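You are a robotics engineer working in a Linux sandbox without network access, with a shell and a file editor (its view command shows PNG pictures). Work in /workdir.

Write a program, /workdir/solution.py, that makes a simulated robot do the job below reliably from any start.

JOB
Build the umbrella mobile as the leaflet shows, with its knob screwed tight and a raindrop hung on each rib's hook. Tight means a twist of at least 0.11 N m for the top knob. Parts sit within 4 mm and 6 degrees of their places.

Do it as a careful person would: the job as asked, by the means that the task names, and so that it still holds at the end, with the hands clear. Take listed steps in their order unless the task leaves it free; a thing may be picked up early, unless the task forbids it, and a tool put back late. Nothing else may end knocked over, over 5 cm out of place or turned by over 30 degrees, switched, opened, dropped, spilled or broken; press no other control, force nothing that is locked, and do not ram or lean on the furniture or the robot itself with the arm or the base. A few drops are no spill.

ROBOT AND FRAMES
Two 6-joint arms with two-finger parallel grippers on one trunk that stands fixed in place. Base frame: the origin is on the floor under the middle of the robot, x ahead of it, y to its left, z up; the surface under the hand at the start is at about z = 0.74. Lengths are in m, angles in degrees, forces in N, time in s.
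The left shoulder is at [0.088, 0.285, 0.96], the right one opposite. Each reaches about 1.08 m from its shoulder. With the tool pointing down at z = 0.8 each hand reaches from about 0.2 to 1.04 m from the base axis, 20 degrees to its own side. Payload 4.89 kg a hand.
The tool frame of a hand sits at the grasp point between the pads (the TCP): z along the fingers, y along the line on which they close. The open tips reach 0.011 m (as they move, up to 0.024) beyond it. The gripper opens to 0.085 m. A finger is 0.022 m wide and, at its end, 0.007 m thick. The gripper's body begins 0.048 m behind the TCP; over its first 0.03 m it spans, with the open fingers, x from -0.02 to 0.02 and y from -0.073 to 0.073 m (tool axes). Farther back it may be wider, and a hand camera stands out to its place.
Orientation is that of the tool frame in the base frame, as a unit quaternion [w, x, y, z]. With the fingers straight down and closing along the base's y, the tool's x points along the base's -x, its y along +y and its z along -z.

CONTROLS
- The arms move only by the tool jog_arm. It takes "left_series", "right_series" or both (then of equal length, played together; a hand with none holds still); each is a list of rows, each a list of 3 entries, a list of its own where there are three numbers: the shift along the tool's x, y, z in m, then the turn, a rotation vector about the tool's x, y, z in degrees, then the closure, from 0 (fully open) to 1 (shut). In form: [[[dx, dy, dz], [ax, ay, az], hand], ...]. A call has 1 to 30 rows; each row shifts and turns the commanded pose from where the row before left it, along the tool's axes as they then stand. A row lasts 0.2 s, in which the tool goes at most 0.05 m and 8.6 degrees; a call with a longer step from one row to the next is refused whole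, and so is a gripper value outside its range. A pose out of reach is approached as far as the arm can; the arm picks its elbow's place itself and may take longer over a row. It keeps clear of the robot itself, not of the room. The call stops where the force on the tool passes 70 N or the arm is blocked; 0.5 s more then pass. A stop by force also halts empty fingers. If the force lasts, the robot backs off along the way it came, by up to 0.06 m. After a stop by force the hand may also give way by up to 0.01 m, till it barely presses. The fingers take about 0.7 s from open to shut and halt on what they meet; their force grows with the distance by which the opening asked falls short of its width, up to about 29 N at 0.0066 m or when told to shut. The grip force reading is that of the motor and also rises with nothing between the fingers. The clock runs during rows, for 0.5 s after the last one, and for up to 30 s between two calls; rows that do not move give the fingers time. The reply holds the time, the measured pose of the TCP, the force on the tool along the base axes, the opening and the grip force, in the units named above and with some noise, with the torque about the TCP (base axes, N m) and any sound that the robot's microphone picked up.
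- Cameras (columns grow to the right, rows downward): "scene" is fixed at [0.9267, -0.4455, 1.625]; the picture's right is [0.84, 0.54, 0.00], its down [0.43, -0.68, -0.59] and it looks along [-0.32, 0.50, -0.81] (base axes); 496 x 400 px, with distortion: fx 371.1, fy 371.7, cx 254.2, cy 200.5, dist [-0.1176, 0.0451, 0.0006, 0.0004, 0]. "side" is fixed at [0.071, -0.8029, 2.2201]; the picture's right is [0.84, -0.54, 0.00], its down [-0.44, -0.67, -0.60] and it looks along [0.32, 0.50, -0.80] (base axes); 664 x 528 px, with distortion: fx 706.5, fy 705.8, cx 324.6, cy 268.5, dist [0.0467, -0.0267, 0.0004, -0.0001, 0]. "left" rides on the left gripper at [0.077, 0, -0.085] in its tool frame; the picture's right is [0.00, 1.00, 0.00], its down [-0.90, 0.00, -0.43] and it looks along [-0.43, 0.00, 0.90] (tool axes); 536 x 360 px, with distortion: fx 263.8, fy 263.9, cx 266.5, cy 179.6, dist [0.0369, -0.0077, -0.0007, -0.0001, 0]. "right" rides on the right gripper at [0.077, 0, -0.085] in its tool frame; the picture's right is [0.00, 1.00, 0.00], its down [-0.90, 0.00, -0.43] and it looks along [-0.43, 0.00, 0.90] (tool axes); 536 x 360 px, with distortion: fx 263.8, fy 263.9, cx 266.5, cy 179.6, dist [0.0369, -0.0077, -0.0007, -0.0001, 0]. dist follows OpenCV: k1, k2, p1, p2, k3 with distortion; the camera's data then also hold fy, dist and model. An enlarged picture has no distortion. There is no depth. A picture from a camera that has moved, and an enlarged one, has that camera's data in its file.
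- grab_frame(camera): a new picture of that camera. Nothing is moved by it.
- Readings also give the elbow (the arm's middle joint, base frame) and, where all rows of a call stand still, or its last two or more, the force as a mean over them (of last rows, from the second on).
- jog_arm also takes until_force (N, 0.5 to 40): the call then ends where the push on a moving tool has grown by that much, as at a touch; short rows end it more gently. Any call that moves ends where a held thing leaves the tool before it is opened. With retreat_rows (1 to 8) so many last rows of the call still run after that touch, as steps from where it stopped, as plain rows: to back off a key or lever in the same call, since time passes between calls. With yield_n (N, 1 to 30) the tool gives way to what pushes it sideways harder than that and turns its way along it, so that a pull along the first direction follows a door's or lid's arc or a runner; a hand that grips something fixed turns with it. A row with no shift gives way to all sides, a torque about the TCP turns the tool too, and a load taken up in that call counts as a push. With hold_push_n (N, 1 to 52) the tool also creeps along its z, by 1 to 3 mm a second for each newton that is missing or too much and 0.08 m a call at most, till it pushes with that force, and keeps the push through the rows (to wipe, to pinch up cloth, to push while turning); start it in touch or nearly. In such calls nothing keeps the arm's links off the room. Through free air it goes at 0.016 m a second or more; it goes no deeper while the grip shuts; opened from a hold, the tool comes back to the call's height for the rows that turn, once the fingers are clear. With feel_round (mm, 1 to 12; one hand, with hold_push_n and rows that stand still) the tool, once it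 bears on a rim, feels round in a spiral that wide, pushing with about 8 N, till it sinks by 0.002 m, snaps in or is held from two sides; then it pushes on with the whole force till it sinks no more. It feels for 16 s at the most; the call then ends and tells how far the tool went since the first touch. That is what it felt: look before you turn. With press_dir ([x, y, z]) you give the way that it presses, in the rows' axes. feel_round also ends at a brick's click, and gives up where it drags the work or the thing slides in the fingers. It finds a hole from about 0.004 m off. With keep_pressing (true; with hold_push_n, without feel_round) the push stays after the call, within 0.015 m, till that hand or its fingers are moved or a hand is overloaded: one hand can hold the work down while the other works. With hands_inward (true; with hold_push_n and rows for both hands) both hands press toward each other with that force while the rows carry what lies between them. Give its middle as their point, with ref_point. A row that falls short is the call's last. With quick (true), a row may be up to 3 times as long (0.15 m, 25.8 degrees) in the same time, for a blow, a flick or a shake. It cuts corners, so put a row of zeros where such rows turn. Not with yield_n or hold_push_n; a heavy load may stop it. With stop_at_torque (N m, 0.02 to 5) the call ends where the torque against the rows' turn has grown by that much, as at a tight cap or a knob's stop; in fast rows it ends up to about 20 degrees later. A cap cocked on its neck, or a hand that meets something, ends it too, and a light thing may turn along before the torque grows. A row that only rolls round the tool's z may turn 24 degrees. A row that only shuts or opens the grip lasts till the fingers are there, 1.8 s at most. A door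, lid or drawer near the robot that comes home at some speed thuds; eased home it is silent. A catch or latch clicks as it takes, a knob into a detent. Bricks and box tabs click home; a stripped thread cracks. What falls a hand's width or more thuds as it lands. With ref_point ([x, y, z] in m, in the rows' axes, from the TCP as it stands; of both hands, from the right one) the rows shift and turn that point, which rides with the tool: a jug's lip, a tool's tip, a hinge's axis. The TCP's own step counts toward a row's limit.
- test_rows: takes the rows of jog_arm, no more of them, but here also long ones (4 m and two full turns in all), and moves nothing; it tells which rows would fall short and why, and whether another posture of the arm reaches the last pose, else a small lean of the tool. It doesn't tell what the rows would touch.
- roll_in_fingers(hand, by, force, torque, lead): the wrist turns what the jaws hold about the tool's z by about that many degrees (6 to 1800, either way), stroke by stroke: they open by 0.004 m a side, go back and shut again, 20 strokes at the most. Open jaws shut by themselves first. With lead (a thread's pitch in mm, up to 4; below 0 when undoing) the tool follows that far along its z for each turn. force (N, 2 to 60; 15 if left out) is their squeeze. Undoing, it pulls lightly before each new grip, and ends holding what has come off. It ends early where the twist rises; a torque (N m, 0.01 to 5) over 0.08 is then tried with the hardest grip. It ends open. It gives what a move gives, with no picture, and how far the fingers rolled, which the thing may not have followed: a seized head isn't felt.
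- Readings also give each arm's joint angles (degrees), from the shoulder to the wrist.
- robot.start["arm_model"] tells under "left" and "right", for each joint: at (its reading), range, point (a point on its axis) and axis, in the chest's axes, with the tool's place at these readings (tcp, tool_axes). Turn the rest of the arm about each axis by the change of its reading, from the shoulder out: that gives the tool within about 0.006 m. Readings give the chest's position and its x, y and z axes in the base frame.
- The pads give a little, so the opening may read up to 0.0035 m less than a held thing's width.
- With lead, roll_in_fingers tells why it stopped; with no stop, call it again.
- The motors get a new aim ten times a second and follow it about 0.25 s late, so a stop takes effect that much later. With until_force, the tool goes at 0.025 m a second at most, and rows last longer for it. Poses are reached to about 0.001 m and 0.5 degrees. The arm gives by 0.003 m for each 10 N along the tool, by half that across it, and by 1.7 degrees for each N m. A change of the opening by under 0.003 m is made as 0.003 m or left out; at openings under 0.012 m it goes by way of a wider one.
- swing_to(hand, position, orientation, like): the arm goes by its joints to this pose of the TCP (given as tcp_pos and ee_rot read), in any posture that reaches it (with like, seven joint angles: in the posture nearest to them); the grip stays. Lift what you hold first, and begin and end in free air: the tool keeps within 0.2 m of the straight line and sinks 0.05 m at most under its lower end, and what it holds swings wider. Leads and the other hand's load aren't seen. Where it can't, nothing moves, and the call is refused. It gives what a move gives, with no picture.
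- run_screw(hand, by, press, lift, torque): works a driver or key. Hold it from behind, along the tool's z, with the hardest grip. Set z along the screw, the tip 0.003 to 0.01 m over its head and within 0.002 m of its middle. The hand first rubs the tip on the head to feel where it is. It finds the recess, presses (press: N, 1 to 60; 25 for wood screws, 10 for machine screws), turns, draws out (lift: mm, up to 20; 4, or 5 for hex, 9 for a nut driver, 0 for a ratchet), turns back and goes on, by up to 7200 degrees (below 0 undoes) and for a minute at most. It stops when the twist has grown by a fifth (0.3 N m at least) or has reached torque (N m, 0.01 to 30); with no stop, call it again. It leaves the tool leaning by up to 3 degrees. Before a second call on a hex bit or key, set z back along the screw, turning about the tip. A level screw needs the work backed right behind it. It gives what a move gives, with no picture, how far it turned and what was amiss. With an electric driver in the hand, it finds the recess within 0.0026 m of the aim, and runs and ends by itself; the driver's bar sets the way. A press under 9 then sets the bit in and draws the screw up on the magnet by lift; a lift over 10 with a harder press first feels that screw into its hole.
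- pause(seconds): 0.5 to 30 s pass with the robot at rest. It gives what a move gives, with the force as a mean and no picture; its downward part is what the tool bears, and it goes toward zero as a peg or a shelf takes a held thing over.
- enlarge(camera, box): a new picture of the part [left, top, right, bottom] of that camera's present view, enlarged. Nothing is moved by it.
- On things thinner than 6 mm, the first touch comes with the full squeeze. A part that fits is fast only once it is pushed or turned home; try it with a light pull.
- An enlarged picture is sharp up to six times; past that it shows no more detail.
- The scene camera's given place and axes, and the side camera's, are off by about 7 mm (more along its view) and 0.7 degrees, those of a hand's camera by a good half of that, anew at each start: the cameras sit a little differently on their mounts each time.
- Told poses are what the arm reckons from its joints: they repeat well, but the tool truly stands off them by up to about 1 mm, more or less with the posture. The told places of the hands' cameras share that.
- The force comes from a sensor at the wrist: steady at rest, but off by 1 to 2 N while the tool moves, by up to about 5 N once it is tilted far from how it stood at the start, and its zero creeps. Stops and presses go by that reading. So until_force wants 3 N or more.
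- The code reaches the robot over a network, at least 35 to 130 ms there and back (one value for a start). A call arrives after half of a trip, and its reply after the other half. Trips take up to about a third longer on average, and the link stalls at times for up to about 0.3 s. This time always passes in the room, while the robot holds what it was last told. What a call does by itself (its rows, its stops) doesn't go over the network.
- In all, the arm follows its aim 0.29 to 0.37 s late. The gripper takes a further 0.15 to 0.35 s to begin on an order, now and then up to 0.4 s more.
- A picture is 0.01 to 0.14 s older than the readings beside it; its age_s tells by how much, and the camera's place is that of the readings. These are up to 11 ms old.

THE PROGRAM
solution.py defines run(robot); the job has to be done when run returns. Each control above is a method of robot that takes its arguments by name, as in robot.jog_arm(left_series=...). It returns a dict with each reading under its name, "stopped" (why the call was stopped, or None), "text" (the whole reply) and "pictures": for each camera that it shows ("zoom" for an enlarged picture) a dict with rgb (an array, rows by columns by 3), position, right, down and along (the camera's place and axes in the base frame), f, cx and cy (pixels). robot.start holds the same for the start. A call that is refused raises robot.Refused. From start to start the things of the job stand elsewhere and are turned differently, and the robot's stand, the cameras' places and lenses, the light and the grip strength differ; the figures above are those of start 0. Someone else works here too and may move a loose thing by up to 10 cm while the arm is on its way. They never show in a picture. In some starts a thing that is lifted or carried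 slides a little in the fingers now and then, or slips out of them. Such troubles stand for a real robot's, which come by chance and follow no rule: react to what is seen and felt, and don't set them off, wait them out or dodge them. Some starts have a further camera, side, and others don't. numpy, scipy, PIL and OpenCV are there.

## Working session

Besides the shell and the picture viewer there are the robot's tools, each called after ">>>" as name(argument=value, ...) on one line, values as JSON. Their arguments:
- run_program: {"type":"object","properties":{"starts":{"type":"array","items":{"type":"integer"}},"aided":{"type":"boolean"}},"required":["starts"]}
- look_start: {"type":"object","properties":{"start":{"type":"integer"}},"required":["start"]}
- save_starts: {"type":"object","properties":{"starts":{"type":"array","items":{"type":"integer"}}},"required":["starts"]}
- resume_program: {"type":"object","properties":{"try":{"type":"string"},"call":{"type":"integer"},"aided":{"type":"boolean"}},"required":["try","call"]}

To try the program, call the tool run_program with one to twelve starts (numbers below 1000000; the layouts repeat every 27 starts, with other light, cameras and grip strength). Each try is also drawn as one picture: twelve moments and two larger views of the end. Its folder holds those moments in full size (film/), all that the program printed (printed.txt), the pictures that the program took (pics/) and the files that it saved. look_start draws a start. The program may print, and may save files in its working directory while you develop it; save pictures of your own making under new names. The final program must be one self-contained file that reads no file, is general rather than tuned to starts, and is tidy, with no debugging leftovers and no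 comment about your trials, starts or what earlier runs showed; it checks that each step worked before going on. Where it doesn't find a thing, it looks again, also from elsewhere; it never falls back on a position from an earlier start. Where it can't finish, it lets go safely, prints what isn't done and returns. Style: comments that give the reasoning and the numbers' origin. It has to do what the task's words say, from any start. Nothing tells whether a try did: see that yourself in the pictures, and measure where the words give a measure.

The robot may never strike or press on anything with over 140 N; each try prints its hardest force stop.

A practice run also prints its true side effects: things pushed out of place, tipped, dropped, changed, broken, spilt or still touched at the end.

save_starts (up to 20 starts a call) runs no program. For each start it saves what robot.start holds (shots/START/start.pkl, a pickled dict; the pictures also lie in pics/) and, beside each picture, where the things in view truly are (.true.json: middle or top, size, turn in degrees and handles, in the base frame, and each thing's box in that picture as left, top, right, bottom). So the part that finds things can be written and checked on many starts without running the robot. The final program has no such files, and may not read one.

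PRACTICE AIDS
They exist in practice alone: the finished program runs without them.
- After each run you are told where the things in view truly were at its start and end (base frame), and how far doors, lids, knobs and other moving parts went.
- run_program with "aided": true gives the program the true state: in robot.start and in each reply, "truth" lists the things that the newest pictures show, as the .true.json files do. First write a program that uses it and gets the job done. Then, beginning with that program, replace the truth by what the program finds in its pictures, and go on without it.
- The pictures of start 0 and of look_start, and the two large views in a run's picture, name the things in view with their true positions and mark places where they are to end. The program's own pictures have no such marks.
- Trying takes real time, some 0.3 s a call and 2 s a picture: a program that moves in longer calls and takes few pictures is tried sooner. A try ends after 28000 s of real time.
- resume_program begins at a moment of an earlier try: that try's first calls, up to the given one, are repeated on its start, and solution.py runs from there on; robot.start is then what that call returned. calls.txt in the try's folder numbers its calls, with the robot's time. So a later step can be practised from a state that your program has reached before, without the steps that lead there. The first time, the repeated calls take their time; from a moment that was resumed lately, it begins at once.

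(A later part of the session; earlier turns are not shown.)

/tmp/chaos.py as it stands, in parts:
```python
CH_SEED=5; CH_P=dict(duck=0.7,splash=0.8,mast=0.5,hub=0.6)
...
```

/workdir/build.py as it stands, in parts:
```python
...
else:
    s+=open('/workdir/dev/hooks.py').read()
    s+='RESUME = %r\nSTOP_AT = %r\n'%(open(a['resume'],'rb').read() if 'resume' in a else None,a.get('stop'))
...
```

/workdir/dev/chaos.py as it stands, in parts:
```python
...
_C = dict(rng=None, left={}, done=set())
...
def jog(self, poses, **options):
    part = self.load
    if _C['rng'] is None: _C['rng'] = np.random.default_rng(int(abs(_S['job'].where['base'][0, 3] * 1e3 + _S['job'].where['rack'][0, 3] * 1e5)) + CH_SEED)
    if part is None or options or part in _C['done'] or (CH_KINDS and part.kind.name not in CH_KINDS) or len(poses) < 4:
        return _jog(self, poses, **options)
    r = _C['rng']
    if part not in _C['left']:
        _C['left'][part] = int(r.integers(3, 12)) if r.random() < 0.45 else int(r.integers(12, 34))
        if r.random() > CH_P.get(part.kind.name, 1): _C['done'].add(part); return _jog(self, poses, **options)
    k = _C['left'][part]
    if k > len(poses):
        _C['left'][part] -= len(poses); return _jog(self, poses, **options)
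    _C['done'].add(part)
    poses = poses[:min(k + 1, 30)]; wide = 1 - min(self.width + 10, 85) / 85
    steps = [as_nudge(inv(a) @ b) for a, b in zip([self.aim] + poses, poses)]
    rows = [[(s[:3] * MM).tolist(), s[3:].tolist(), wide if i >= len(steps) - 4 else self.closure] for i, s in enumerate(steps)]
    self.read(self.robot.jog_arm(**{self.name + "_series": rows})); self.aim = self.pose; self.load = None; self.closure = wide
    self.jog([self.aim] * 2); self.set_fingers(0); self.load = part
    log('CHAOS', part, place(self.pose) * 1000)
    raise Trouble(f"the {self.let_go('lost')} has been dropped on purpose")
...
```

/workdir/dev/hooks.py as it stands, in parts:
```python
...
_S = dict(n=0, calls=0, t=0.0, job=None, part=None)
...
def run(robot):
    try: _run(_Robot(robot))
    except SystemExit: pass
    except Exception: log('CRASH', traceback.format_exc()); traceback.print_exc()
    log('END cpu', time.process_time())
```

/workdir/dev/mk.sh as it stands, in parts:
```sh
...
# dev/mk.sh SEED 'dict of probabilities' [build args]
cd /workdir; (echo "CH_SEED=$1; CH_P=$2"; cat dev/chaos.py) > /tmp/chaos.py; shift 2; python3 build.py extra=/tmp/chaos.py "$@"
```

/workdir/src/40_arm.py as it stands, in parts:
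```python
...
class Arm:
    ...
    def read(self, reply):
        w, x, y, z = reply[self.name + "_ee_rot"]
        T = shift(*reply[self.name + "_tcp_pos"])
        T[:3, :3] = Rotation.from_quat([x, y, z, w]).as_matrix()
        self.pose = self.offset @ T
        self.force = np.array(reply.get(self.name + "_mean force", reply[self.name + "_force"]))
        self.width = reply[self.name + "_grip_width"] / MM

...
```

```bash
cd /workdir; python3 - <<'E'
s=open('dev/chaos.py').read()
a="    if _C['rng'] is None: _C['rng'] = np.random.default_rng(int(abs(_S['job'].where['base'][0, 3] * 1e3 + _S['job'].where['rack'][0, 3] * 1e5)) + CH_SEED)\n"
s=s.replace(a,'')
s=s.replace("    r = _C['rng']\n", a+"    r = _C['rng']\n")
open('dev/chaos.py','w').write(s)
s=open('dev/hooks.py').read()
s=s.replace("traceback.print_exc()","print(''.join(traceback.format_exc().splitlines(True)[-5:]))")
open('dev/hooks.py','w').write(s)
E
cat src/00_head.py src/10_frames.py src/20_vision.py
```

```text
"""Builds the umbrella mobile in the leaflet's order: ducks and splashes into the base, then mast,
hub, six ribs, cap and knob, and last a raindrop on each rib's hook.

Everything is found in the hands' cameras. The hand on the side of a part's holder fetches it, the
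other hand's camera measures how it sits in the fingers, and it is lowered into place by feel and
looked at. A part that has slipped away is sought, pinched however it lies and, if need be, passed
from hand to hand till it is held the right way up.
"""

from dataclasses import dataclass
from itertools import combinations, groupby

import cv2
import numpy as np
from scipy import ndimage
from scipy.spatial import KDTree
from scipy.spatial.distance import cdist
from scipy.spatial.transform import Rotation

MM = 0.001


# ---------------------------------------------------------------------------
# Frames. A pose is a 4 x 4 matrix in metres; angles are in degrees.
# ---------------------------------------------------------------------------

def shift(x=0.0, y=0.0, z=0.0):
    T = np.eye(4)
    T[:3, 3] = x, y, z
    return T


def turn(x=0.0, y=0.0, z=0.0):
    """A turn by the rotation vector (x, y, z)."""
    T = np.eye(4)
    T[:3, :3] = cv2.Rodrigues(np.radians([x, y, z]).astype(float))[0]
    return T


def nudge(v):
    """A small change of pose: three shifts in mm, then three turns in degrees."""
    return shift(*(np.asarray(v[:3]) * MM)) @ turn(*v[3:6])


def as_nudge(T):
    return np.r_[T[:3, 3] / MM, Rotation.from_matrix(T[:3, :3]).as_rotvec(degrees=True)]


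def inv(T):
    return np.linalg.inv(T)


def carry(T, points):
    return np.asarray(points, float) @ T[:3, :3].T + T[:3, 3]


def place(T):
    return T[:3, 3].copy()


def yaw_of(T):
    return np.degrees(np.arctan2(T[1, 0], T[0, 0]))


def bearing(v):
    return np.degrees(np.arctan2(v[1], v[0]))


def wrap(angle, period=360.0):
    return (angle + period / 2) % period - period / 2


def upright(p, yaw):
    return shift(*p) @ turn(z=yaw)


def unit(v):
    return v / np.maximum(np.linalg.norm(v, axis=-1, keepdims=True), 1e-12)


def framed(origin, y, z):
    """The pose at origin with this y axis and its z axis as near to the given one as can be."""
    T = shift(*origin)
    x = unit(np.cross(y, z))
    T[:3, :3] = np.c_[x, unit(y), np.cross(x, unit(y))]
    return T


def at(x=0.0, y=0.0, z=0.0):
    """A shift in mm."""
    return shift(x * MM, y * MM, z * MM)


def raised(T, mm):
    return at(z=mm) @ T


def at_height(T, z):
    return shift(z=z - T[2, 3]) @ T


def about(point, T):
    """The turn T, made about this point."""
    return shift(*point) @ T @ shift(*-np.asarray(point))


def gap(A, B):
    """How far two poses are apart, in mm and in degrees."""
    return np.linalg.norm(as_nudge(inv(A) @ B).reshape(2, 3), axis=1)


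# ---------------------------------------------------------------------------
# Vision. Every part has a face of one colour and a known outline. The outline
# is laid into the picture, the nearest border of that colour is sought along
# each normal, and the pose is solved for by least squares.
# ---------------------------------------------------------------------------

class View:
    """An enlarged, hence undistorted, picture with the camera's pose."""

    def __init__(self, picture, offset, mount):
        axes = np.array([picture[k] for k in ("right", "down", "along")], float).T
        self.told = shift(*picture["position"])
        self.told[:3, :3] = Rotation.from_matrix(axes).as_matrix()
        self.pose = offset @ self.told @ mount
        self.back = inv(self.pose)
        self.f = float(picture["f"])
        self.centre = np.array([picture["cx"], picture["cy"]], float)
        self.rgb = cv2.GaussianBlur(np.asarray(picture["rgb"], np.float32), (0, 0), 0.7)
        self.size = np.array(self.rgb.shape[1::-1])

    def displace(self, step):
        self.pose = shift(*step) @ self.pose
        self.back = inv(self.pose)

    def pixels(self, points):
        """Where points, given in the camera's frame, lie in the picture."""
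        return self.centre + self.f * points[..., :2] / np.maximum(points[..., 2:], 0.01)

    def project(self, points):
        return self.pixels(carry(self.back, points))

    def shows(self, pixels, margin=2):
        return np.all((pixels >= margin) & (pixels <= self.size - 1 - margin), axis=-1)

    def under(self, image, points):
        """What an image of this picture's size holds where these points lie."""
        u, v = np.moveaxis(np.clip(self.project(points) + 0.5, 0, self.size - 1).astype(int), -1, 0)
        return image[v, u]

    def covered(self, points, spacing):
        """The pixels that a body covers, given as points on its surface this far (mm) apart."""
        mask = np.zeros(self.size[::-1], np.uint8)
        pixels = self.project(points)
        u, v = np.round(pixels[self.shows(pixels, 0)]).astype(int).T
        mask[v, u] = 1
        reach = int(spacing * MM * self.f / max(np.median(carry(self.back, points)[:, 2]), 0.1)) + 1
        return cv2.dilate(mask, np.ones((2 * reach + 1, 2 * reach + 1), np.uint8)) > 0

    def colours(self, pixels):
        return cv2.remap(self.rgb, pixels.astype(np.float32), None, cv2.INTER_LINEAR,
                         borderMode=cv2.BORDER_REPLICATE)


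def tint(rgb):
    """Red and blue against green, which shade leaves alone, and the brightness; all as logs."""
    r, g, b = np.moveaxis(np.log(rgb + 12.0), -1, 0)
    return np.stack([r - g, b - g, (r + g + b) / 3], -1)


class Paint:
    """A colour, as ranges of red against green, blue against green and blue against red."""

    def __init__(self, rg=(-9, 9), bg=(-9, 9), br=(-9, 9)):
        self.low, self.high = np.array([rg, bg, br], float).T

    def member(self, rgb):
        t = tint(rgb)
        t[..., 2] = t[..., 1] - t[..., 0]
        return np.clip(0.5 + np.minimum(t - self.low, self.high - t).min(-1) / 0.12, 0, 1)

    def likeness(self, lines):
        """As member, narrowed to the tone that the inner halves of these lines have in this light."""
        like, t = self.member(lines), tint(lines)
        half = lines.shape[1] // 2
        inner = t[:, :half][like[:, :half] > 0.5]
        if len(inner) < 10:
            return 0 * like
        return like * np.exp(-0.5 * np.sum(((t - np.median(inner, 0)) / [0.25, 0.25, 0.7]) ** 2, -1))


class Outline:
    """Points along the border of a face, with the border's direction and the way out of the face."""

    def __init__(self, points, along, outward, paint):
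        self.points, self.along, self.outward, self.paint = points, along, outward, paint

    def seen_from(self, eye):
        return self


def flat_outline(corners, frame, paint, spacing=1.5, hole=False, skip=()):
    """The outline of a polygon (mm) in the x-y plane of frame, less the sides named in skip."""
    corners = np.asarray(corners, float)
    ends = np.roll(corners, -1, axis=0)
    area = np.sum(corners[:, 0] * ends[:, 1] - corners[:, 1] * ends[:, 0])
    side = np.sign(area) * (-1 if hole else 1)
    points, along = [], []
    for i, (a, b) in enumerate(zip(corners, ends)):
        n = 0 if i in skip else int(round(np.linalg.norm(b - a) / spacing))
        for s in (np.arange(n) + 0.5) / max(n, 1):
            points.append([*(a + s * (b - a)) * MM, 0])
            along.append([*unit(b - a), 0])
    along = np.array(along)
    outward = side * np.cross(along, [0, 0, 1])
    R = frame[:3, :3]
    return Outline(carry(frame, points), along @ R.T, outward @ R.T, paint)


def joined(*outlines):
    fields = [np.concatenate([getattr(o, k) for o in outlines]) for k in ("points", "along", "outward")]
    return Outline(*fields, outlines[0].paint)


class Slab:
    """A part with two parallel faces. The one toward the camera is the one seen."""

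    def __init__(self, back, front, normal):
        self.faces, self.normal, self.paint = (back, front), np.array(normal), front.paint
        self.points = np.concatenate([back.points, front.points])

    def seen_from(self, eye):
        return self.faces[int((eye - self.points.mean(0)) @ self.normal > 0)]


class Silhouette:
    """A convex body, given by its corners (mm). Its outline depends on where it is seen from."""

    def __init__(self, corners, paint, spacing=1.0, bores=(), behind=False):
        self.points, self.paint, self.spacing = np.asarray(corners, float) * MM, paint, spacing * MM
        self.bores = bores                  # the outlines of holes in its ends: they tell which way is up
        self.sign = -1 if behind else 1     # behind: the paint is not the body's, but that of what it hides

    def seen_from(self, eye):
        middle = self.points.mean(0)
        ahead = unit(middle - eye)
        across = np.linalg.svd(ahead[None])[2][1:]
        rays = self.points - eye
        flat = 1000 * (rays @ across.T) / (rays @ ahead)[:, None]
        rim = self.points[cv2.convexHull(flat.astype(np.float32), returnPoints=False)[:, 0]]
        sides = np.roll(rim, -1, axis=0) - rim
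        lengths = np.linalg.norm(sides, axis=1)
        ends = np.cumsum(lengths)
        walked = np.arange(0, ends[-1], self.spacing)
        i = np.searchsorted(ends, walked)
        along = unit(sides)[i]
        points = rim[i] + along * (walked - ends[i] + lengths[i])[:, None]
        outward = unit(np.cross(along, points - eye))
        outward *= self.sign * np.sign(np.sum(outward * (points - middle), axis=1))[:, None]
        return joined(Outline(points, along, outward, self.paint),
                      *[bore for bore in self.bores if ahead[2] * np.sign(middle[2] - bore.points[0, 2]) > 0.3])


def normals_in_picture(view, T, outline):
    """An outline's pixels and outward normals; T is the part's pose in the camera's frame."""
    at = view.pixels(carry(T, outline.points))
    along = unit(view.pixels(carry(T, outline.points + 1e-4 * outline.along)) - at)
    out = view.pixels(carry(T, outline.points + 1e-4 * outline.outward)) - at
    normal = along[:, ::-1] * [1, -1]
    return at, normal * np.sign(np.sum(normal * out, axis=1))[:, None]


def find_borders(view, at, normal, paint, reach):
    """How far out along each normal the paint ends (pixels), and how clearly (0 to 1)."""
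    steps = np.arange(-reach - 5, reach + 6)
    line = at[:, None] + steps[None, :, None] * normal[:, None]
    side = normal[:, None, ::-1] * [1, -1]
    rgb = (view.colours(line) + view.colours(line + side) + view.colours(line - side)) / 3
    like = paint.likeness(rgb) * view.shows(line)
    slope = np.linalg.norm(rgb[:, 2:] - rgb[:, :-2], axis=-1)
    contrast = slope / (np.linalg.norm(rgb[:, 1:-1], axis=-1) + 30)
    k = np.arange(5, len(steps) - 5)
    here, before, after = slope[:, k - 1], slope[:, k - 2], slope[:, k]
    inside = np.maximum(like[:, k - 2], like[:, k - 3])
    outside = np.minimum(like[:, k + 2], like[:, k + 3])
    # A step of 12 % over two pixels is well above the grain and counts in full.
    score = np.minimum(contrast[:, k - 1] / 0.12, 1) * np.maximum(inside - 0.8 * outside, 0)
    score *= (here >= before) & (here > after) & view.shows(line[:, k + 3])
    best = np.argmax(score * np.exp(-0.5 * (steps[k] / (0.8 * reach)) ** 2), axis=1)
    pick = np.arange(len(at)), best
    bend = np.minimum(before[pick] - 2 * here[pick] + after[pick], -1e-6)
    return steps[k][best] + np.clip(0.5 * (before[pick] - after[pick]) / bend, -0.5, 0.5), score[pick]


def fit(sights, poses, spread, reaches=(6, 3, 1.5, 0.8), start=None):
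    """Fits outlines to pictures.

    sights lists (view, outline) pairs; poses(x) gives, for each, the part's pose in the
    camera's frame. spread says how far each unknown may lie from zero, reaches how far
    (mm) borders are sought in each round. Returns x and, for each sight, the share of
    the outline that was found where x puts it.
    """
    spread = np.asarray(spread, float)
    x = np.zeros(len(spread)) if start is None else np.array(start, float)
    for reach in reaches:
        found = []
        for (view, model), T in zip(sights, poses(x)):
            outline = model.seen_from(place(inv(T)))
            at, normal = normals_in_picture(view, T, outline)
            scale = view.f * MM / max(np.median(carry(T, outline.points)[:, 2]), 0.02)
            offset, score = find_borders(view, at, normal, outline.paint, int(max(reach * scale, 3)))
            found.append((view, outline.points, at + offset[:, None] * normal, normal, score, scale))

        def misses(x):
            return [np.sum((view.pixels(carry(T, points)) - border) * normal, axis=1)
                    for (view, points, border, normal, _, _), T in zip(found, poses(x))]

        for tight in (1.0, 0.6, 0.35, 0.35):
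            miss = misses(x)
            # Points far off are other edges and get no say. Neighbours share their errors,
            # so a point is trusted to about a pixel only, not to the tenth that it repeats to.
            weight = np.concatenate([s[4] / (1 + (m / max(0.5 * tight * reach * s[5], 0.7)) ** 2) ** 2
                                     for s, m in zip(found, miss)])
            miss = np.concatenate(miss)
            J = np.stack([np.concatenate(misses(x + 1e-3 * e)) - miss for e in np.eye(len(x))], 1) / 1e-3
            H = J.T @ (weight[:, None] * J) + np.diag(spread ** -2)
            x = x - np.linalg.solve(H, J.T @ (weight * miss) + x / spread ** 2)
    shares = [np.mean((s[4] > 0.25) & (np.abs(m) < max(0.25 * s[5], 1.0))) for s, m in zip(found, misses(x))]
    return x, np.array(shares)


def refit(views, models, T, spread, reaches=(5, 2.5, 1.2, 0.8), start=None, within=None):
    """The pose near T at which the models best fit the views, and the shares found, view by model.

    spread holds how far it may shift (mm) and turn (degrees), in T's axes; zero holds it fixed.
    within gives each model's pose in T, and start a first guess at the change.
    """
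    free = np.flatnonzero(spread)
    within = [np.eye(4)] * len(models) if within is None else within

    def moved(x):
        return T @ nudge(np.eye(6)[:, free] @ x)

    def poses(x):
        now = moved(x)
        return [view.back @ now @ inner for view in views for inner in within]

    x, shares = fit([(view, model) for view in views for model in models], poses,
                    np.asarray(spread)[free], reaches, None if start is None else np.asarray(start)[free])
    return moved(x), shares.reshape(len(views), -1)


def evidence(views, models, T, shares):
    """Weighs poses that show different outlines: points found count for a pose, points missing against it."""
    sizes = np.array([[len(model.seen_from(carry(inv(T), place(view.pose))).points) for model in models] for view in views])
    return np.sum((shares - 0.25) * sizes)


def search(view, patches, level, around, half, cell, yaws):
    """Where a level pattern of coloured patches best matches the picture, with no first guess.

    patches lists (paint, height in mm over level, corners in mm). The picture is laid flat at
    each patch's height, in cells of the given size up to half from around. A patch scores by its
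    paint inside it, less that in a band round it. Returns a pose for each yaw, the best one first.
    """
    n = int(half / cell)
    grid = np.stack(np.meshgrid(*[np.arange(-n, n + 1) * cell] * 2), -1) + around[:2]
    maps = []
    for paint, height, _ in patches:
        at = view.project(np.dstack([grid, np.full(grid.shape[:2], level + height * MM)]))
        maps.append((paint.member(view.colours(at)) * view.shows(at)).astype(np.float32))
    k = int(max(np.linalg.norm(corners, axis=1).max() for _, _, corners in patches) * MM / cell) + 5
    found = []
    for yaw in yaws:
        score = 0
        for flat, (_, _, corners) in zip(maps, patches):
            inside = np.zeros((2 * k + 1, 2 * k + 1), np.uint8)
            turned = corners @ turn(z=yaw)[:2, :2].T * MM / cell + k
            cv2.fillPoly(inside, [np.round(turned * 16).astype(np.int32)], 1, shift=4)
            band = cv2.dilate(inside, np.ones((7, 7), np.uint8)) - inside
            stencil = (inside / inside.sum() - band / band.sum()).astype(np.float32)
            score = score + cv2.filter2D(flat, -1, stencil, borderType=cv2.BORDER_CONSTANT) / len(patches)
        found.append((score.max(), upright([*grid[np.unravel_index(score.argmax(), score.shape)], level], yaw)))
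    return [T for _, T in sorted(found, key=lambda option: -option[0])]


def match(views, masks, probes, weights, around, rng, keep=40):
    """Poses, in any attitude, that lay a part on the masks of all views at once, best first.

    probes are points of the part, with weights above zero, and points just off it, with weights
    below. Random poses around the given place are scored, and the best ones climb on in ever
    smaller random steps.
    """
    middle = probes[weights > 0].mean(0)

    def score(R, p):
        points = (probes - middle) @ R.transpose(0, 2, 1) + p[:, None]
        return sum(view.under(mask, points) @ weights for view, mask in zip(views, masks)) / len(views)

    R, p = Rotation.random(4000, random_state=rng).as_matrix(), around + rng.normal(0, 7 * MM, (4000, 3))
    best = np.argsort(-score(R, p))[:keep]
    R, p = R[best], p[best]
    for step in np.geomspace(1, 0.15, 16):
        change = rng.normal(0, step, (keep, 40, 6)) * (np.arange(40) > 0)[:, None]
        turns = Rotation.from_rotvec(15 * change[..., 3:].reshape(-1, 3), degrees=True).as_matrix()
        R, p = turns @ np.repeat(R, 40, axis=0), (p[:, None] + 5 * MM * change[..., :3]).reshape(-1, 3)
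        scores = score(R, p)
        best = 40 * np.arange(keep) + scores.reshape(keep, 40).argmax(1)
        R, p = R[best], p[best]
    return [framed(p[i], R[i, :, 1], R[i, :, 2]) @ shift(*-middle) for i in np.argsort(-scores[best])]
```

```bash
cd /workdir; cat src/30_parts.py src/35_grips.py
```

```text
# ---------------------------------------------------------------------------
# The kit. Sizes are in mm, measured in enlarged pictures of the parts; the
# colour ranges leave room for shade, colour cast and overexposure.
# ---------------------------------------------------------------------------

def ngon(n, radius, first=0.0):
    a = np.radians(first + np.arange(n) * 360 / n)
    return radius * np.c_[np.cos(a), np.sin(a)]


def hexagon(across_flats):
    """With flats facing along x."""
    return ngon(6, across_flats / np.sqrt(3), 30)


def box(length, width, x=0.0, y=0.0):
    return np.array([(-1, -1), (1, -1), (1, 1), (-1, 1)]) * [length / 2, width / 2] + [x, y]


def mirrored(half):
    return np.r_[half, np.array(half)[::-1] * (-1, 1)]


def stack(*layers):
    """The corners of a body from its layers, each a polygon and a height."""
    return np.concatenate([np.c_[corners, np.full(len(corners), z)] for corners, z in layers])


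def lathe(*profile):
    return stack(*[(ngon(32, radius), z) for radius, z in profile])


def filled(corners, spacing, inset=0.0):
    """A grid of points within a polygon."""
    grid = np.stack(np.meshgrid(*map(np.arange, corners.min(0), corners.max(0), [spacing] * 2)), -1).reshape(-1, 2)
    return grid[[cv2.pointPolygonTest(np.float32(corners), tuple(point), True) >= inset for point in grid]]


def prism(corners, low, high, spacing=2.0):
    """Points (m) all over an upright prism."""
    rim = flat_outline(corners, LEVEL, None, spacing * 0.75).points[:, :2] / MM
    face = filled(corners, spacing)
    walls = [(rim, z) for z in np.linspace(low, high, int((high - low) / spacing) + 1)]
    return stack((face, low), *walls, (face, high)) * MM


def turned(*profile):
    """Points (m) all over a body of revolution, whose profile runs upward."""
    radii, heights = np.array(profile, float).T
    walls = [(np.interp(z, heights, radii), z) for z in np.linspace(heights[0], heights[-1], int(np.ptp(heights)) + 1)]
    return np.r_[lathe(*walls), stack(*[(filled(ngon(32, radii[i]), 2.5), heights[i]) for i in (0, -1)])] * MM


BLUE = Paint(br=(0.2, 9), bg=(-0.08, 9))
WOOD = Paint(br=(-1.2, -0.25), rg=(0.0, 0.6))
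PALE_WOOD = Paint(br=(-0.75, 0.05), rg=(-0.06, 0.4))
RED = Paint(rg=(0.62, 9))
YELLOW = Paint(rg=(-0.12, 0.5), bg=(-9, -0.62))
GREEN = Paint(rg=(-9, -0.08), bg=(-9, -0.45))
GREY = Paint(rg=(-0.11, 0.3), bg=(-0.35, 0.15))

LEVEL = np.eye(4)
DOWN = np.diag([-1.0, 1.0, -1.0, 1.0])      # the tool with its fingers straight down


@dataclass
class Board:
    """One of the three things that stand on the table. Its origin is on its top."""
    height: float
    corners: np.ndarray
    outline: object
    patches: list         # its look from above, for search
    solid: np.ndarray


# The base is a puddle with a collar for the mast at its origin; x points to its narrow end.
_a = np.radians(np.arange(0, 360, 3))
PUDDLE = ngon(120, 1) * (88 + 8.9 * np.cos(2 * _a) + 6.03 * np.cos(3 * _a) - 5.06 * np.sin(3 * _a))[:, None]
DUCK_SLOTS = [(46, -42), (-48, -42)]
SPLASH_SLOTS = [(52, 34), (-52, 34)]
BASE_TOP = joined(flat_outline(PUDDLE, LEVEL, BLUE, 2.5),
                  *[flat_outline(box(length, 5.7, *slot), LEVEL, BLUE, hole=True)
                    for length, slots in ((25.8, DUCK_SLOTS), (15.8, SPLASH_SLOTS)) for slot in slots])
MAST_STORE, CAP_STORE, KNOB_STORE = (-66, 79), (-43.4, 17.4), (0.7, 79.7)
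TRAY, RACK = box(200, 216), box(230, 220)
BOARDS = {
    "base": Board(22, PUDDLE, BASE_TOP, [(BLUE, 0, PUDDLE)],
                  np.r_[prism(PUDDLE, -22, 0, 2.5), prism(ngon(12, 17.1), 0, 14)]),
    "tray": Board(20, TRAY, Silhouette(stack((TRAY, 0), (TRAY, -20)), WOOD, 3.0),
                  [(WOOD, 0, TRAY)] * 2 + [(YELLOW, 8, ngon(16, 22) + CAP_STORE), (GREEN, 14, ngon(16, 12) + KNOB_STORE)],
                  np.r_[prism(TRAY, -20, 0, 2.5), prism(ngon(12, 15.5) + MAST_STORE, 0, 11)]),
    "rack": Board(8, RACK, Silhouette(stack((RACK, 0), (RACK, -8)), WOOD, 3.0),
                  [(Paint(br=(-9, -0.25), rg=(0.0, 9)), 0, RACK), (RED, 45, box(70, 200, 18)), (BLUE, 32, box(28, 200, -78))],
                  np.r_[prism(RACK, -8, 0, 2.5), prism(box(50, 220, -78), 0, 14, 2.5), prism(box(26, 220, -8), 0, 34, 2.5)]),
}


@dataclass
class Kind:
    """A kind of part, described with z up as it stands in the mobile."""
    name: str
    models: list          # what a camera sees of it
    solid: np.ndarray     # points all over it
    probes: tuple         # points on it and just off it, for match
    axes: np.ndarray      # the directions in which fingers can close on it
    grips: list           # tool poses from which it can be built in
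    width: float          # between the pads in those grips, mm
    depth: float          # how far it goes in, mm
    period: int           # a turn about z after which it looks the same
    aspects: list         # its pose as it is and, if that looks much the same, upside down

    @property
    def flat(self):
        return self.width == 4

    def alike(self, A, B):
        """Whether it fills the same place, to 4 mm and 12 degrees, at both poses."""
        between, middle = inv(A) @ B, self.solid.mean(0)
        return (np.linalg.norm(carry(between, middle) - middle) < 4 * MM and between[2, 2] > np.cos(np.radians(12))
                and (self is MAST or abs(wrap(yaw_of(between), self.period)) < 12))


def grips(tcp, yaws, pitches=(0, 12, -12, 25, -25)):
    """Grips from above, with the tool also leaning about the middle of the pads."""
    return [turn(z=yaw) @ at(*tcp) @ DOWN @ about([0, 0, 0.015], turn(y=pitch)) @ turn(z=side)
            for pitch in pitches for yaw in yaws for side in (0, 180)]


def plate(name, corners, paint, tcp, period, tab=None, hole=None):
    """A part of 4 mm plywood in its x-z plane: painted faces, a bare tab (middle, width, length) below."""
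    corners, standing = np.array(corners, float), turn(x=90)
    faces = [joined(*[flat_outline(rim, at(y=y) @ standing, paint, 1.0, hole=rim is hole)
                      for rim in (corners, hole) if rim is not None]) for y in (-2, 2)]
    pieces = [corners] + ([box(tab[1], tab[2], tab[0], -tab[2] / 2)] if tab else [])
    solid = carry(standing, np.concatenate([prism(piece, -2, 2) for piece in pieces]))
    inside = filled(corners, np.sqrt(cv2.contourArea(np.float32(corners)) / 100), 1)
    if hole is not None:
        inside = inside[np.linalg.norm(inside - hole.mean(0), axis=1) > 8]
    probes = (carry(standing, stack((inside, 0)) * MM), (faces[0].points + 3.5 * MM * faces[0].outward)[::4] * [1, 0, 1])
    axes = np.r_[[(0, 1, 0)], carry(standing, stack((ngon(36, 1)[:18], 0)))]
    return Kind(name, [Slab(*faces, (0, 1, 0))], solid, probes, axes, grips(tcp, [0]), 4, tab[2] if tab else 0, period, [LEVEL])


def body(name, models, solid, probes, tcp_height, width, depth, period):
    """A part that is hexagonal or round about z."""
    yaws, heights = range(0, 180, period), models[0].points[:, 2]
    upside_down = about([0, 0, (heights.min() + heights.max()) / 2], turn(x=180))
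    return Kind(name, models, solid, probes, np.array([turn(z=yaw)[:3, 0] for yaw in yaws]),
                grips((0, 0, tcp_height), [yaw + 90 for yaw in yaws]), width, depth, period, [LEVEL, upside_down])


def thinned(solid):
    """Probes for a body of one colour: a hundred points just under its surface, and none beside it."""
    return 0.1 * solid.mean(0) + 0.9 * solid[::len(solid) // 100], np.zeros((0, 3))


# The fingertips end 24.5 mm beyond the TCP. The grips put them about 4 mm over the shoulder of a
# plate, 8 mm over a drop's hole and just over the underside of cap and knob.

# Ducks and splashes: origin on the shoulder, in the middle of the tab.
DUCK = plate("duck", [(-15.2, 0), (15.2, 0), (19.7, 4.5), (20.7, 9.5), (18.4, 15), (13.7, 18.6), (17, 21), (18.8, 23.6),
                      (26.9, 26.5), (18.7, 29.3), (16.9, 32.9), (14.2, 34.7), (11, 35.3), (7.8, 34.7), (5.1, 32.9),
                      (3.3, 30.2), (2.7, 27), (4.2, 21.6), (-2.5, 21.9), (-8.9, 20.9), (-14.2, 18.5), (-25.8, 24.9),
                      (-20.7, 9.1), (-19.3, 3.8)], YELLOW, (1, 0, 30), 360, tab=(0, 24, 11.5))
SPLASH = plate("splash", mirrored([(13.6, 0), (15.3, 9.5), (23.3, 27.3), (22, 28.8), (8.7, 19.9), (1.2, 36)]),
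               GREY, (0, 0, 32), 180, tab=(0, 14, 11.5))

# A rib: origin where the mast's axis meets the hub's top; x toward the hook.
RIB = plate("rib", [(8, 0), (32, 0), (36, -6), (46, -15), (60, -10), (74, -13), (84, -25), (115, -25), (116, -17.5),
                    (113, -17.5), (110, -21), (88, -21), (86.5, -10.5), (82.5, -0.7), (76.5, 7.8), (68, 15.7),
                    (58, 22.1), (47.5, 26.5), (35, 29.2), (22, 30), (8, 30)], RED, (27, 0, 29.5), 360, tab=(17.5, 13.4, 16))

# A drop: origin in the middle of its lower edge. It hangs across the middle of its rib's hook.
DROP = plate("drop", mirrored([(7, 0), (12, 3.2), (15.7, 8.5), (17, 14.5), (16.6, 19), (1.2, 66)]),
             BLUE, (0, 0, 71), 180, hole=ngon(8, 7.9, 22.5) + (0, 30.7))
ON_HOOK = at(103.5, 0, -59) @ turn(z=90)

# The mast: origin at its foot, a hexagon. The shaft carries another for the hub, then a threaded rod.
SHAFT, ROD = [(8, 23.5), (8, 125.5)], [(3, 149.5), (3, 203.5)]
MAST = body("mast", [Silhouette(lathe(*SHAFT), WOOD, 1.5), Silhouette(lathe(*ROD), GREY, 2.0),
                     Silhouette(stack((hexagon(10), 0), (hexagon(10), 18)), WOOD, 1.0)],
            np.r_[prism(hexagon(10), 0, 23.5), turned(*SHAFT)[::3], prism(hexagon(10), 125.5, 149.5), turned(*ROD)[::5]],
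            thinned(np.r_[turned(*SHAFT), turned((5, 0), (5, 149.5))]), 158, 10, 23.5, 60)

# The hub: origin on its top, which has six slots; the underside is plain. Only these two faces are pale.
HUB_FACE = joined(flat_outline(hexagon(56), LEVEL, PALE_WOOD, 1.0),
                  *[flat_outline(box(15.2, 5.7, 17.5), turn(z=a), PALE_WOOD, 1.0, hole=True) for a in range(0, 360, 60)])
HUB_RIM = flat_outline(hexagon(63), LEVEL, None, 5).points
HUB = body("hub", [Slab(flat_outline(hexagon(56), at(z=-24), PALE_WOOD, 1.0), HUB_FACE, (0, 0, 1))],
           prism(hexagon(56), -24, 0), (stack((filled(hexagon(56), 5, 1.5), 0)) * MM, HUB_RIM), 8, 56, 78, 60)


def knurl(name, profile, paint, holes, tcp_height, width, depth):
    """Cap or knob: origin on the underside, in the bore, which shows at the heights given as holes."""
    bores = [flat_outline(ngon(16, 3.4), at(z=z), paint, 0.9, hole=True) for z in holes]
    solid = turned(*profile)
    return body(name, [Silhouette(lathe(*profile), paint, bores=bores)], solid, thinned(solid), tcp_height, width, depth, 15)


CAP = knurl("cap", [(21.8, 0), (21.8, 8.3), (14, 12.8), (4, 14.3)], YELLOW, (0, 14.3), 23.5, 43, 23)
KNOB = knurl("knob", [(8, 0), (11, 2), (13.3, 7), (13.4, 17), (9.9, 23.3), (6.4, 25.2)], GREEN, (0,), 28.5, 25.5, 9)
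# From whatever side, the knob's outline is within 1.5 mm of this ball's.
BALL = Silhouette(lathe(*ngon(24, 14.2, -90)[:13]), GREEN)

# Heights over the base's top.
MAST_FOOT, HUB_TOP, CAP_SEAT, KNOB_SEAT = -9.5, 140, 171.5, 185


@dataclass(eq=False)
class Part:
    kind: Kind
    number: int
    holder: str               # "tray" or "rack"
    store: np.ndarray         # its pose in the holder
    frame: str                # "base", or "top" for what the mast carries
    site: np.ndarray          # its pose in that frame, once built in
    state: str = "stored"     # or "held", "placed", "built", "lost", "loose"
    pose: np.ndarray = None   # in the tool's frame while held; else where it was last known to be
    play: tuple = None        # how far it may sit off that pose in the fingers, in the tool's axes
    jams: int = 0             # how often it has not gone home
    misses: int = 0           # how often it has not been got hold of where it lies

    def __str__(self):
        return f"{self.kind.name} {self.number or ''}".strip()


def kit():
    """The parts in the order of building. Opposite ribs follow each other, which keeps the mast upright."""
    spokes = [at(z=HUB_TOP) @ turn(z=a) for a in (0, 180, 60, 240, 120, 300)]
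    return [
        *[Part(DUCK, i + 1, "tray", at(68.5, -82 + 46 * i), "base", at(*slot)) for i, slot in enumerate(DUCK_SLOTS)],
        *[Part(SPLASH, i + 1, "tray", at(68.5, 9.5 + 46 * i), "base", at(*slot)) for i, slot in enumerate(SPLASH_SLOTS)],
        Part(MAST, 0, "tray", at(*MAST_STORE, -12.5), "base", at(z=MAST_FOOT)),
        Part(HUB, 0, "tray", at(-52, -68, 24), "top", at(z=HUB_TOP)),
        *[Part(RIB, i + 1, "rack", at(-25.2, -90 + 36 * i, 35) @ turn(y=3.4), "top", spoke) for i, spoke in enumerate(spokes)],
        Part(CAP, 0, "tray", at(*CAP_STORE, 0.5), "top", at(z=CAP_SEAT)),
        Part(KNOB, 0, "tray", at(*KNOB_STORE), "top", at(z=KNOB_SEAT)),
        *[Part(DROP, i + 1, "rack", at(-78.2, -90 + 36 * i, 0.3), "top", spoke @ ON_HOOK) for i, spoke in enumerate(spokes)],
    ]


# ---------------------------------------------------------------------------
# Grips on a part that lies anyhow. Lengths are in mm, in the tool's axes.
# ---------------------------------------------------------------------------

def fingertips(opening):
    """How far the tips reach beyond the TCP: the fingers swing forward as they shut."""
    return np.interp(opening, (0, 25, 44, 56, 85), (24.5, 24.3, 22.3, 20.1, 11))


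def opening_for(width):
    """6 mm of room on either side, for what the pictures may be off by."""
    return min(width + 12, 85)


def gripper(shut, opened):
    """Boxes round the gripper as it closes, the same on both sides of y = 0.

    Each is x from, x to, y from, y to, z from, z to, and the margin to be kept beside it.
    """
    tip, inner, outer = fingertips(shut), shut / 2, opened / 2
    return [(-11, 11, inner, outer + 7, tip - 6, tip, 1.5),                  # pad
            (-11, 11, inner, outer + 12, tip - 38, tip - 6, 1.5),            # finger
            (-15, 15, inner, min(outer + 42, 73), -48, tip - 38, 3),         # knuckle
            (-20, 20, 0, 73, -98, -48, 4),                                   # linkage
            (40, 100, 0, 20, -125, -80, 6),                                  # camera
            (-45, 45, 0, 45, -250, -98, 6)]                                  # body and wrist


def gripper_points(width):
    """Points (m) all over a gripper that holds something this wide, and then lets go of it."""
    half = np.concatenate([prism(box(x1 - x0, y1 - y0, (x0 + x1) / 2, (y0 + y1) / 2), z0, z1, 2 * margin)
                           for x0, x1, y0, y1, z0, z1, margin in gripper(width, width + 8)])
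    return np.r_[half, half * [1, -1, 1]]


def pad(side, paint):
    """The pad on this side of a plate, as it shows against the plate's paint. Its corners are rounded."""
    face = mirrored([(7.5, 24.5), (10, 23.5), (11, 21), (11, -5)])
    return Silhouette([(x, side * y, z) for x, z in face for y in (2, 9)], paint, 0.5, behind=True)


def room(points, width, opened=None):
    """How much farther the gripper can go along its z before it meets one of the points.

    Below zero it could not have come this far. A point in a box's margin may pass the box's front
    by 4 mm, so that the surface on which a part lies does not keep a leaning finger off it.
    """
    x, y, z = points[:, 0], np.abs(points[:, 1]), points[:, 2]
    free = 99.0
    for x0, x1, y0, y1, _, front, margin in gripper(width, opening_for(width) if opened is None else opened):
        beside = np.maximum(np.maximum(x0 - x, x - x1), np.maximum(y0 - y, y - y1))
        near = beside < margin
        free = np.min(z[near] - front + 4 * (beside[near] > 0), initial=free)
    return free


def bite(points, x, tip):
    """Where pads, with their middle at x and their end at tip, close on a body along y.

    Returns the middle, the width and how poor the hold is, from 0 to 1; None if it would not hold.
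    The pads have to bear at least 2 mm in from their edges, or on a slope of under 18 degrees,
    and on places that face each other to within 20 degrees: friction covers both with ease.
    """
    inset = np.minimum(11 - np.abs(points[:, 0] - x), tip - points[:, 2])
    under, core = points[inset >= 0, 1], points[inset >= 2]
    if len(core) < 4 or not 3.5 < np.ptp(under) < 70:
        return None
    low, high = core[:, 1].min(), core[:, 1].max()
    a, b = core[core[:, 1] < low + 0.4, ::2], core[core[:, 1] > high - 0.4, ::2]
    skew = np.linalg.norm(np.maximum(np.maximum(a.min(0) - b.max(0), b.min(0) - a.max(0)), 0))
    poor = max(max(under.max() - high, low - under.min()) / 0.65, skew / (0.36 * np.ptp(under)))
    # A hold on a mere corner can twist; one along 8 mm or more cannot.
    short = 1 - min(np.linalg.norm(np.ptp(a, axis=0)), np.linalg.norm(np.ptp(b, axis=0)), 8) / 8
    return None if poor > 1 else ((low + high) / 2, np.ptp(under), (poor + short) / 2)


def pinches(kind, down, obstacles):
    """Lists (cost, tool pose, width) for grips that come from within 55 degrees of the way down.

    All is in the part's frame. The grips from which it can be built in cost least.
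    """
    found, middle = [], kind.solid.mean(0)

    def lean(T):
        return np.degrees(np.arccos(np.clip(T[:3, 2] @ down, -1, 1)))

    for grip in kind.grips:
        short = -room(carry(inv(grip), obstacles) / MM, kind.width) if lean(grip) < 55 else 99
        if short < (6 if kind.flat else 1.5):
            found.append(((lean(grip) / 35) ** 2 + 10 * (1 + grip[2, 2]), grip @ at(z=-max(short, 0)), kind.width))
    # A plate that lies about level is pinched by its edges with both fingertips at the same height:
    # its tilt is known to 3 degrees only, enough for one of them to miss an edge of 4 mm.
    level = kind.flat and abs(down[1]) > np.cos(np.radians(20))
    axes = unit(kind.axes[1:] - np.outer(kind.axes[1:] @ down, down)) if level else kind.axes
    frames = [framed(middle, axis, down) @ turn(y=pitch)
              for axis in axes if abs(axis @ down) < 0.8 for pitch in range(-45, 46, 15)]
    for F in (F @ turn(z=side) for F in frames if lean(F) < 55 for side in (0, 180)):
        own, rest = carry(inv(F), kind.solid) / MM, carry(inv(F), obstacles) / MM
        for x in np.arange(own[:, 0].min(), own[:, 0].max(), 4):
            depths = own[np.abs(own[:, 0] - x) < 11, 2]
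            # The tips go 6 mm past the part's middle, if the palm, 66 mm or more behind them, allows.
            tip = min((depths.min() + depths.max()) / 2 + 6, own[np.abs(own[:, 0] - x) < 22, 2].min() + 62)
            for _ in range(3):
                hold = bite(own, x, tip)
                if hold is None:
                    break
                y, width, poor = hold
                tcp = np.array([x, y, tip - fingertips(width)])
                free = room(rest - tcp, width)
                if free > -0.1:
                    # The knob can only be righted by leaning the hand, so it is best taken from its top's side.
                    cost = 2 + (lean(F) / 35) ** 2 + 2 * poor + (x / 35) ** 2 + 8 * (1 + F[2, 2]) * (kind is KNOB)
                    found.append((cost, F @ at(*tcp), width))
                    break
                tip += free
    return found


def drags(solid, obstacles, rng):
    """Lists (cost, tool pose, way in m) for drawing a part along by 4 cm with the shut fingertips on it.

    All is in the base frame. The more room there is round the part afterwards, the less it costs.
    """
    found, middle = [], solid.mean(0)
    walls = obstacles[obstacles[:, 2] > solid[:, 2].min() + 2 * MM]
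    for point in rng.choice(solid, 1500):
        lean, (leaning, yaw, heading) = rng.choice((0, 0, 25, 50)), rng.uniform(0, 360, 3)
        T = upright(point, leaning) @ turn(y=lean) @ turn(z=yaw) @ DOWN @ at(z=-fingertips(0))
        own, way = carry(inv(T), solid) / MM, carry(turn(z=heading), (0.04, 0, 0))
        # The very tips have to meet the part first, and well before anything else.
        reach = own[(np.abs(own[:, 0]) < 8) & (np.abs(own[:, 1]) < 5), 2].min() - fingertips(0)
        T = T @ at(z=reach)
        if room(own - (0, 0, reach), 0, 0) > -1.5 and all(
                room(carry(inv(shift(*way * s) @ T), obstacles) / MM, 0, 4) > 2 for s in (0, 1, 0.5, 0.25, 0.75)):
            clear = np.linalg.norm((walls - middle - way)[:, :2], axis=1).min(initial=0.08) / MM
            # Held ahead of its middle, the part trails behind the fingers; held elsewhere, it swings round.
            off = (point - middle)[:2] / MM
            found.append((lean / 4 - clear + np.linalg.norm(off - unit(way[:2]) * np.linalg.norm(off)) / 3, T, way))
    return found


def run_up(T):
    """Where the hand begins its way along the fingers to T: above the mobile or well beside it."""
    return T @ at(z=-min(250, 110 / max(np.hypot(T[0, 2], T[1, 2]), 0.1)))


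def workable(kind, grip):
    """Whether the part can be built in from this grip. It may have slid out or turned somewhat."""
    tips = np.abs([as_nudge(inv(usual @ at(z=15)) @ grip @ at(z=15) @ at(z=10)) for usual in kind.grips])
    return bool(np.any(np.all(tips < (14, 6, 14.5, 10, 10, 12), axis=1)))


def passes(kind, grip, width, thorough=True):
    """Lists (cost, tool pose, width) for the other hand, while one holds the part by this grip.

    The two tools meet at about a right angle, so that both arms can come from above.
    """
    held_by, z = carry(grip, gripper_points(width)), grip[:3, 2]
    found = [(10 * (1 + usual[2, 2]), usual, kind.width) for usual in kind.grips
             if abs(usual[:3, 2] @ z) < 0.65 and room(carry(inv(usual), held_by) / MM, kind.width) > 2]
    if thorough and not found:
        for a in range(0, 360, 90):
            down = (grip @ turn(z=a))[:3, 0]
            found += [(cost + 2 * T[2, 2], T, w) for cost, T, w in pinches(kind, down, held_by) if abs(T[:3, 2] @ z) < 0.5]
    return found
```

```bash
cd /workdir; cat src/40_arm.py
```

```text
# ---------------------------------------------------------------------------
# An arm with its gripper and camera.
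# ---------------------------------------------------------------------------

class Trouble(Exception):
    """A step has not worked."""


class Unseen(Trouble):
    """A part has been sought all over the table in vain."""


CAMERA = shift(0.077, 0, -0.085) @ turn(y=-25.5) @ turn(z=90)      # the hand's camera in the tool's frame


def sighting(point, distance, heading, dip):
    """The tool pose whose camera looks at point along this heading, dipping by this angle."""
    T = turn(z=heading) @ turn(y=dip - 64.5) @ DOWN
    return shift(*(point - carry(T @ CAMERA, [0, 0, distance]))) @ T


class Arm:
    def __init__(self, robot, name):
        self.robot, self.name, self.side = robot, name, 1 if name == "left" else -1
        self.shoulder = np.array([0.06, 0.42 * self.side, 0.96])
        self.mount, self.offset = np.eye(4), np.eye(4)      # corrections to the camera's and the arm's told place
        self.bias = np.zeros(3)                             # how far off the watching hand sees these fingers
        self.load = None                                    # the part in the fingers
        self.exit = None                                    # the steps (m) that lead out of a tight place
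        picture = robot.start["pictures"][name]
        self.f, self.centre = picture["f"], np.array([picture["cx"], picture["cy"]])
        self.size = np.array(picture["rgb"].shape[1::-1])
        self.read(robot.start)
        self.aim, self.closure = self.pose, 0.0

    def read(self, reply):
        w, x, y, z = reply[self.name + "_ee_rot"]
        T = shift(*reply[self.name + "_tcp_pos"])
        T[:3, :3] = Rotation.from_quat([x, y, z, w]).as_matrix()
        self.pose = self.offset @ T
        self.force = np.array(reply.get(self.name + "_mean force", reply[self.name + "_force"]))
        self.width = reply[self.name + "_grip_width"] / MM

    def shift_frame(self, offset):
        change, self.offset = offset @ inv(self.offset), offset
        self.aim, self.pose = change @ self.aim, change @ self.pose

    # From the arm model: the wrist's centre is 0.242 m behind the TCP and 0.133 m beside the plane
    # in which the arm bends; a link of 0.1 m leads to it from the end of the forearm, and upper arm
    # and forearm are 0.817 m together, of which 0.812 m leave the elbow slightly bent.

    def heading(self, T):
        """The bearing of the arm's plane with the tool at T."""
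        wrist = (carry(T, [0, 0, -0.242]) - self.shoulder)[:2]
        return bearing(wrist) + self.side * np.degrees(np.arcsin(0.133 / max(np.linalg.norm(wrist), 0.15)))

    def joints(self, T):
        """The wrist's centre, the joint before it, the forearm's end and the elbow, with the tool at T."""
        across, wrist = turn(z=self.heading(T))[:3, 1], carry(T, [0, 0, -0.242])
        before = wrist - 0.1 * unit(np.cross(T[:3, 2], across))
        half = (before + 0.133 * self.side * across - self.shoulder) / 2
        bend = np.cross(unit(half), across) * np.sqrt(max((0.817 / 2) ** 2 - half @ half, 0))
        return np.array([wrist, before, self.shoulder + 2 * half, self.shoulder + half + bend])

    def reaches(self, T):
        return np.linalg.norm(self.joints(T)[2] - self.shoulder) < 0.812

    def eased(self, T):
        """T, with the fingers leaning away from the robot as far as it takes to reach it."""
        axis = -turn(z=self.heading(T))[:3, 1]
        for lean in np.arange(0, 45, 0.5):
            leaning = about(place(T), turn(*lean * axis)) @ T
            if self.reaches(leaning):
                return leaning
        raise Trouble(f"the {self.name} hand cannot reach that far")

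    def posture(self, T):
        """A pose as place, lean and yaw. The wrist rolls 175 degrees either way from the arm's
        heading, so the yaw is counted from there and a move never crosses the wrist's stop."""
        axis = np.cross(T[:3, 2], [0, 0, 1])
        lean = unit(axis) * np.degrees(np.arctan2(np.linalg.norm(axis), -T[2, 2]))
        middle = self.heading(T)
        return np.r_[place(T), lean, middle + wrap(yaw_of(turn(*-lean) @ T @ DOWN) - middle)]

    def roll(self, T):
        return self.posture(T)[6] - self.heading(T)

    def line(self, start, goal, stride):
        """Poses from start to goal, at most stride (mm) and a row's 8.6 degrees apart."""
        a, b = self.posture(start), self.posture(goal)
        n = int(max(np.linalg.norm((b - a)[:3]) / (stride * MM), np.linalg.norm((b - a)[3:]) / 8.4)) + 1
        while True:
            poses = [self.eased(shift(*q[:3]) @ turn(*q[3:6]) @ turn(z=q[6]) @ DOWN) for q in np.linspace(a, b, n + 1)[1:]]
            if all(gap(p, q)[1] < 8.5 for p, q in zip([start] + poses, poses)):
                return poses
            n += 1 + n // 4

    def jog(self, poses, **options):
        """Plays the poses as rows. Returns why the robot stopped, if it did."""
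        steps = [as_nudge(inv(a) @ b) for a, b in zip([self.aim] + poses, poses)]
        rows = [[(s[:3] * MM).tolist(), s[3:].tolist(), self.closure] for s in steps]
        for i in range(0, len(rows), 30):
            reply = self.robot.jog_arm(**{self.name + "_series": rows[i:i + 30]}, **options)
            self.read(reply)
            stopped = reply["stopped"]
            self.aim = self.pose if stopped else poses[i:i + 30][-1]
            if self.load and (self.width < 1.5 or "left the tool" in (stopped or "")):
                raise Trouble(f"the {self.let_go('lost')} has slipped out of the fingers")
            if stopped:
                return stopped
        return None

    def let_go(self, state):
        """Notes that the part is no longer in the fingers, and where it left them."""
        part, self.load = self.load, None
        part.state, part.pose = state, self.pose @ part.pose
        return part

    def move(self, *goals, stride=40):
        """Straight from goal to goal through free air. A still row keeps each corner sharp."""
        poses = [self.aim]
        for goal in goals:
            poses += self.line(poses[-1], goal, stride)
            poses += poses[-1:]
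        stopped = self.jog(poses[1:] + poses[-1:])
        if stopped or np.any(gap(self.aim, self.pose) > (12, 4)):
            self.aim = self.pose
            raise Trouble(f"the {self.name} hand stopped on its way ({stopped or 'it fell short'})")
        # Rows are relative, so the pose that the robot holds has to be reckoned along. Of what is
        # missing, half a millimetre or degree at most is friction in the joints; the rest is that reckoning.
        miss = as_nudge(inv(self.aim) @ self.pose)
        self.aim = self.aim @ nudge(miss - np.clip(miss, -1, 1) / 2)

    def travel(self, goal, height):
        """Up to the given height, across, and down to the goal."""
        if np.any(gap(self.aim, goal) > (5, 2)):
            self.move(*[at_height(T, max(height, T[2, 3])) for T in (self.aim, goal)], goal)

    def back_out(self):
        """Slowly out of a tight place, by the way noted for it or else straight up."""
        steps, self.exit = self.exit or [(0, 0, 0.035)], None
        self.move(*[shift(*step) @ self.aim for step in np.cumsum(steps, axis=0)], stride=10)

    def rise(self, height):
        if self.aim[2, 3] < height - 0.01:
            self.move(at_height(self.aim, height))

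    def withdraw(self, height):
        if self.exit or self.aim[2, 3] < height - 0.04:
            self.back_out()
        self.rise(height)

    def trim(self, goal, tip=(0, 0, 0)):
        """Moves to the goal, and on if friction leaves the tip (in the tool's frame) beside its place."""
        self.move(goal)
        for slack in (0.35, 0.5):
            miss = carry(goal, tip) - carry(self.pose, tip)
            if np.linalg.norm(miss[:2]) > slack * MM:
                self.move(shift(*miss) @ self.aim)

    def feel(self, goal, force, stride=3):
        """Toward the goal till the push has grown by force. Returns whether it has."""
        start = self.aim
        stopped = self.jog(self.line(start, goal, stride), until_force=force)
        if stopped:
            way = unit(place(goal) - place(start))
            self.aim = shift(*way * (way @ (place(self.pose) - place(start)))) @ start
        return bool(stopped)

    def set_fingers(self, opening, now=True):
        """Opens to this width (mm), at once or along with the next move. Zero grips with full force."""
        self.closure = float(np.clip(1 - opening / 85, 0, 1))
        if now:
            self.jog([self.aim] * 2)

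    def look(self, points=None, margin=10):
        """A picture, enlarged to hold the points with a margin (mm), at most six times."""
        low, high = np.zeros(2), self.size.astype(float)
        if points is not None:
            seen = carry(inv(self.pose @ CAMERA @ self.mount), points)
            depth = np.maximum(seen[:, 2:], 0.03)
            pixels, pad = self.centre + self.f * seen[:, :2] / depth, self.f * margin * MM / depth
            low = np.clip((pixels - pad).min(0), 0, self.size)
            high = np.clip((pixels + pad).max(0), 0, self.size)
        span = self.size * np.clip(np.max((high - low) / self.size), 1 / 6, 1)
        corner = np.clip((low + high - span) / 2, 0, self.size - span)
        reply = self.robot.enlarge(camera=self.name, box=[int(round(v)) for v in (*corner, *(corner + span))])
        return View(reply["pictures"]["zoom"], self.offset, self.mount)
```

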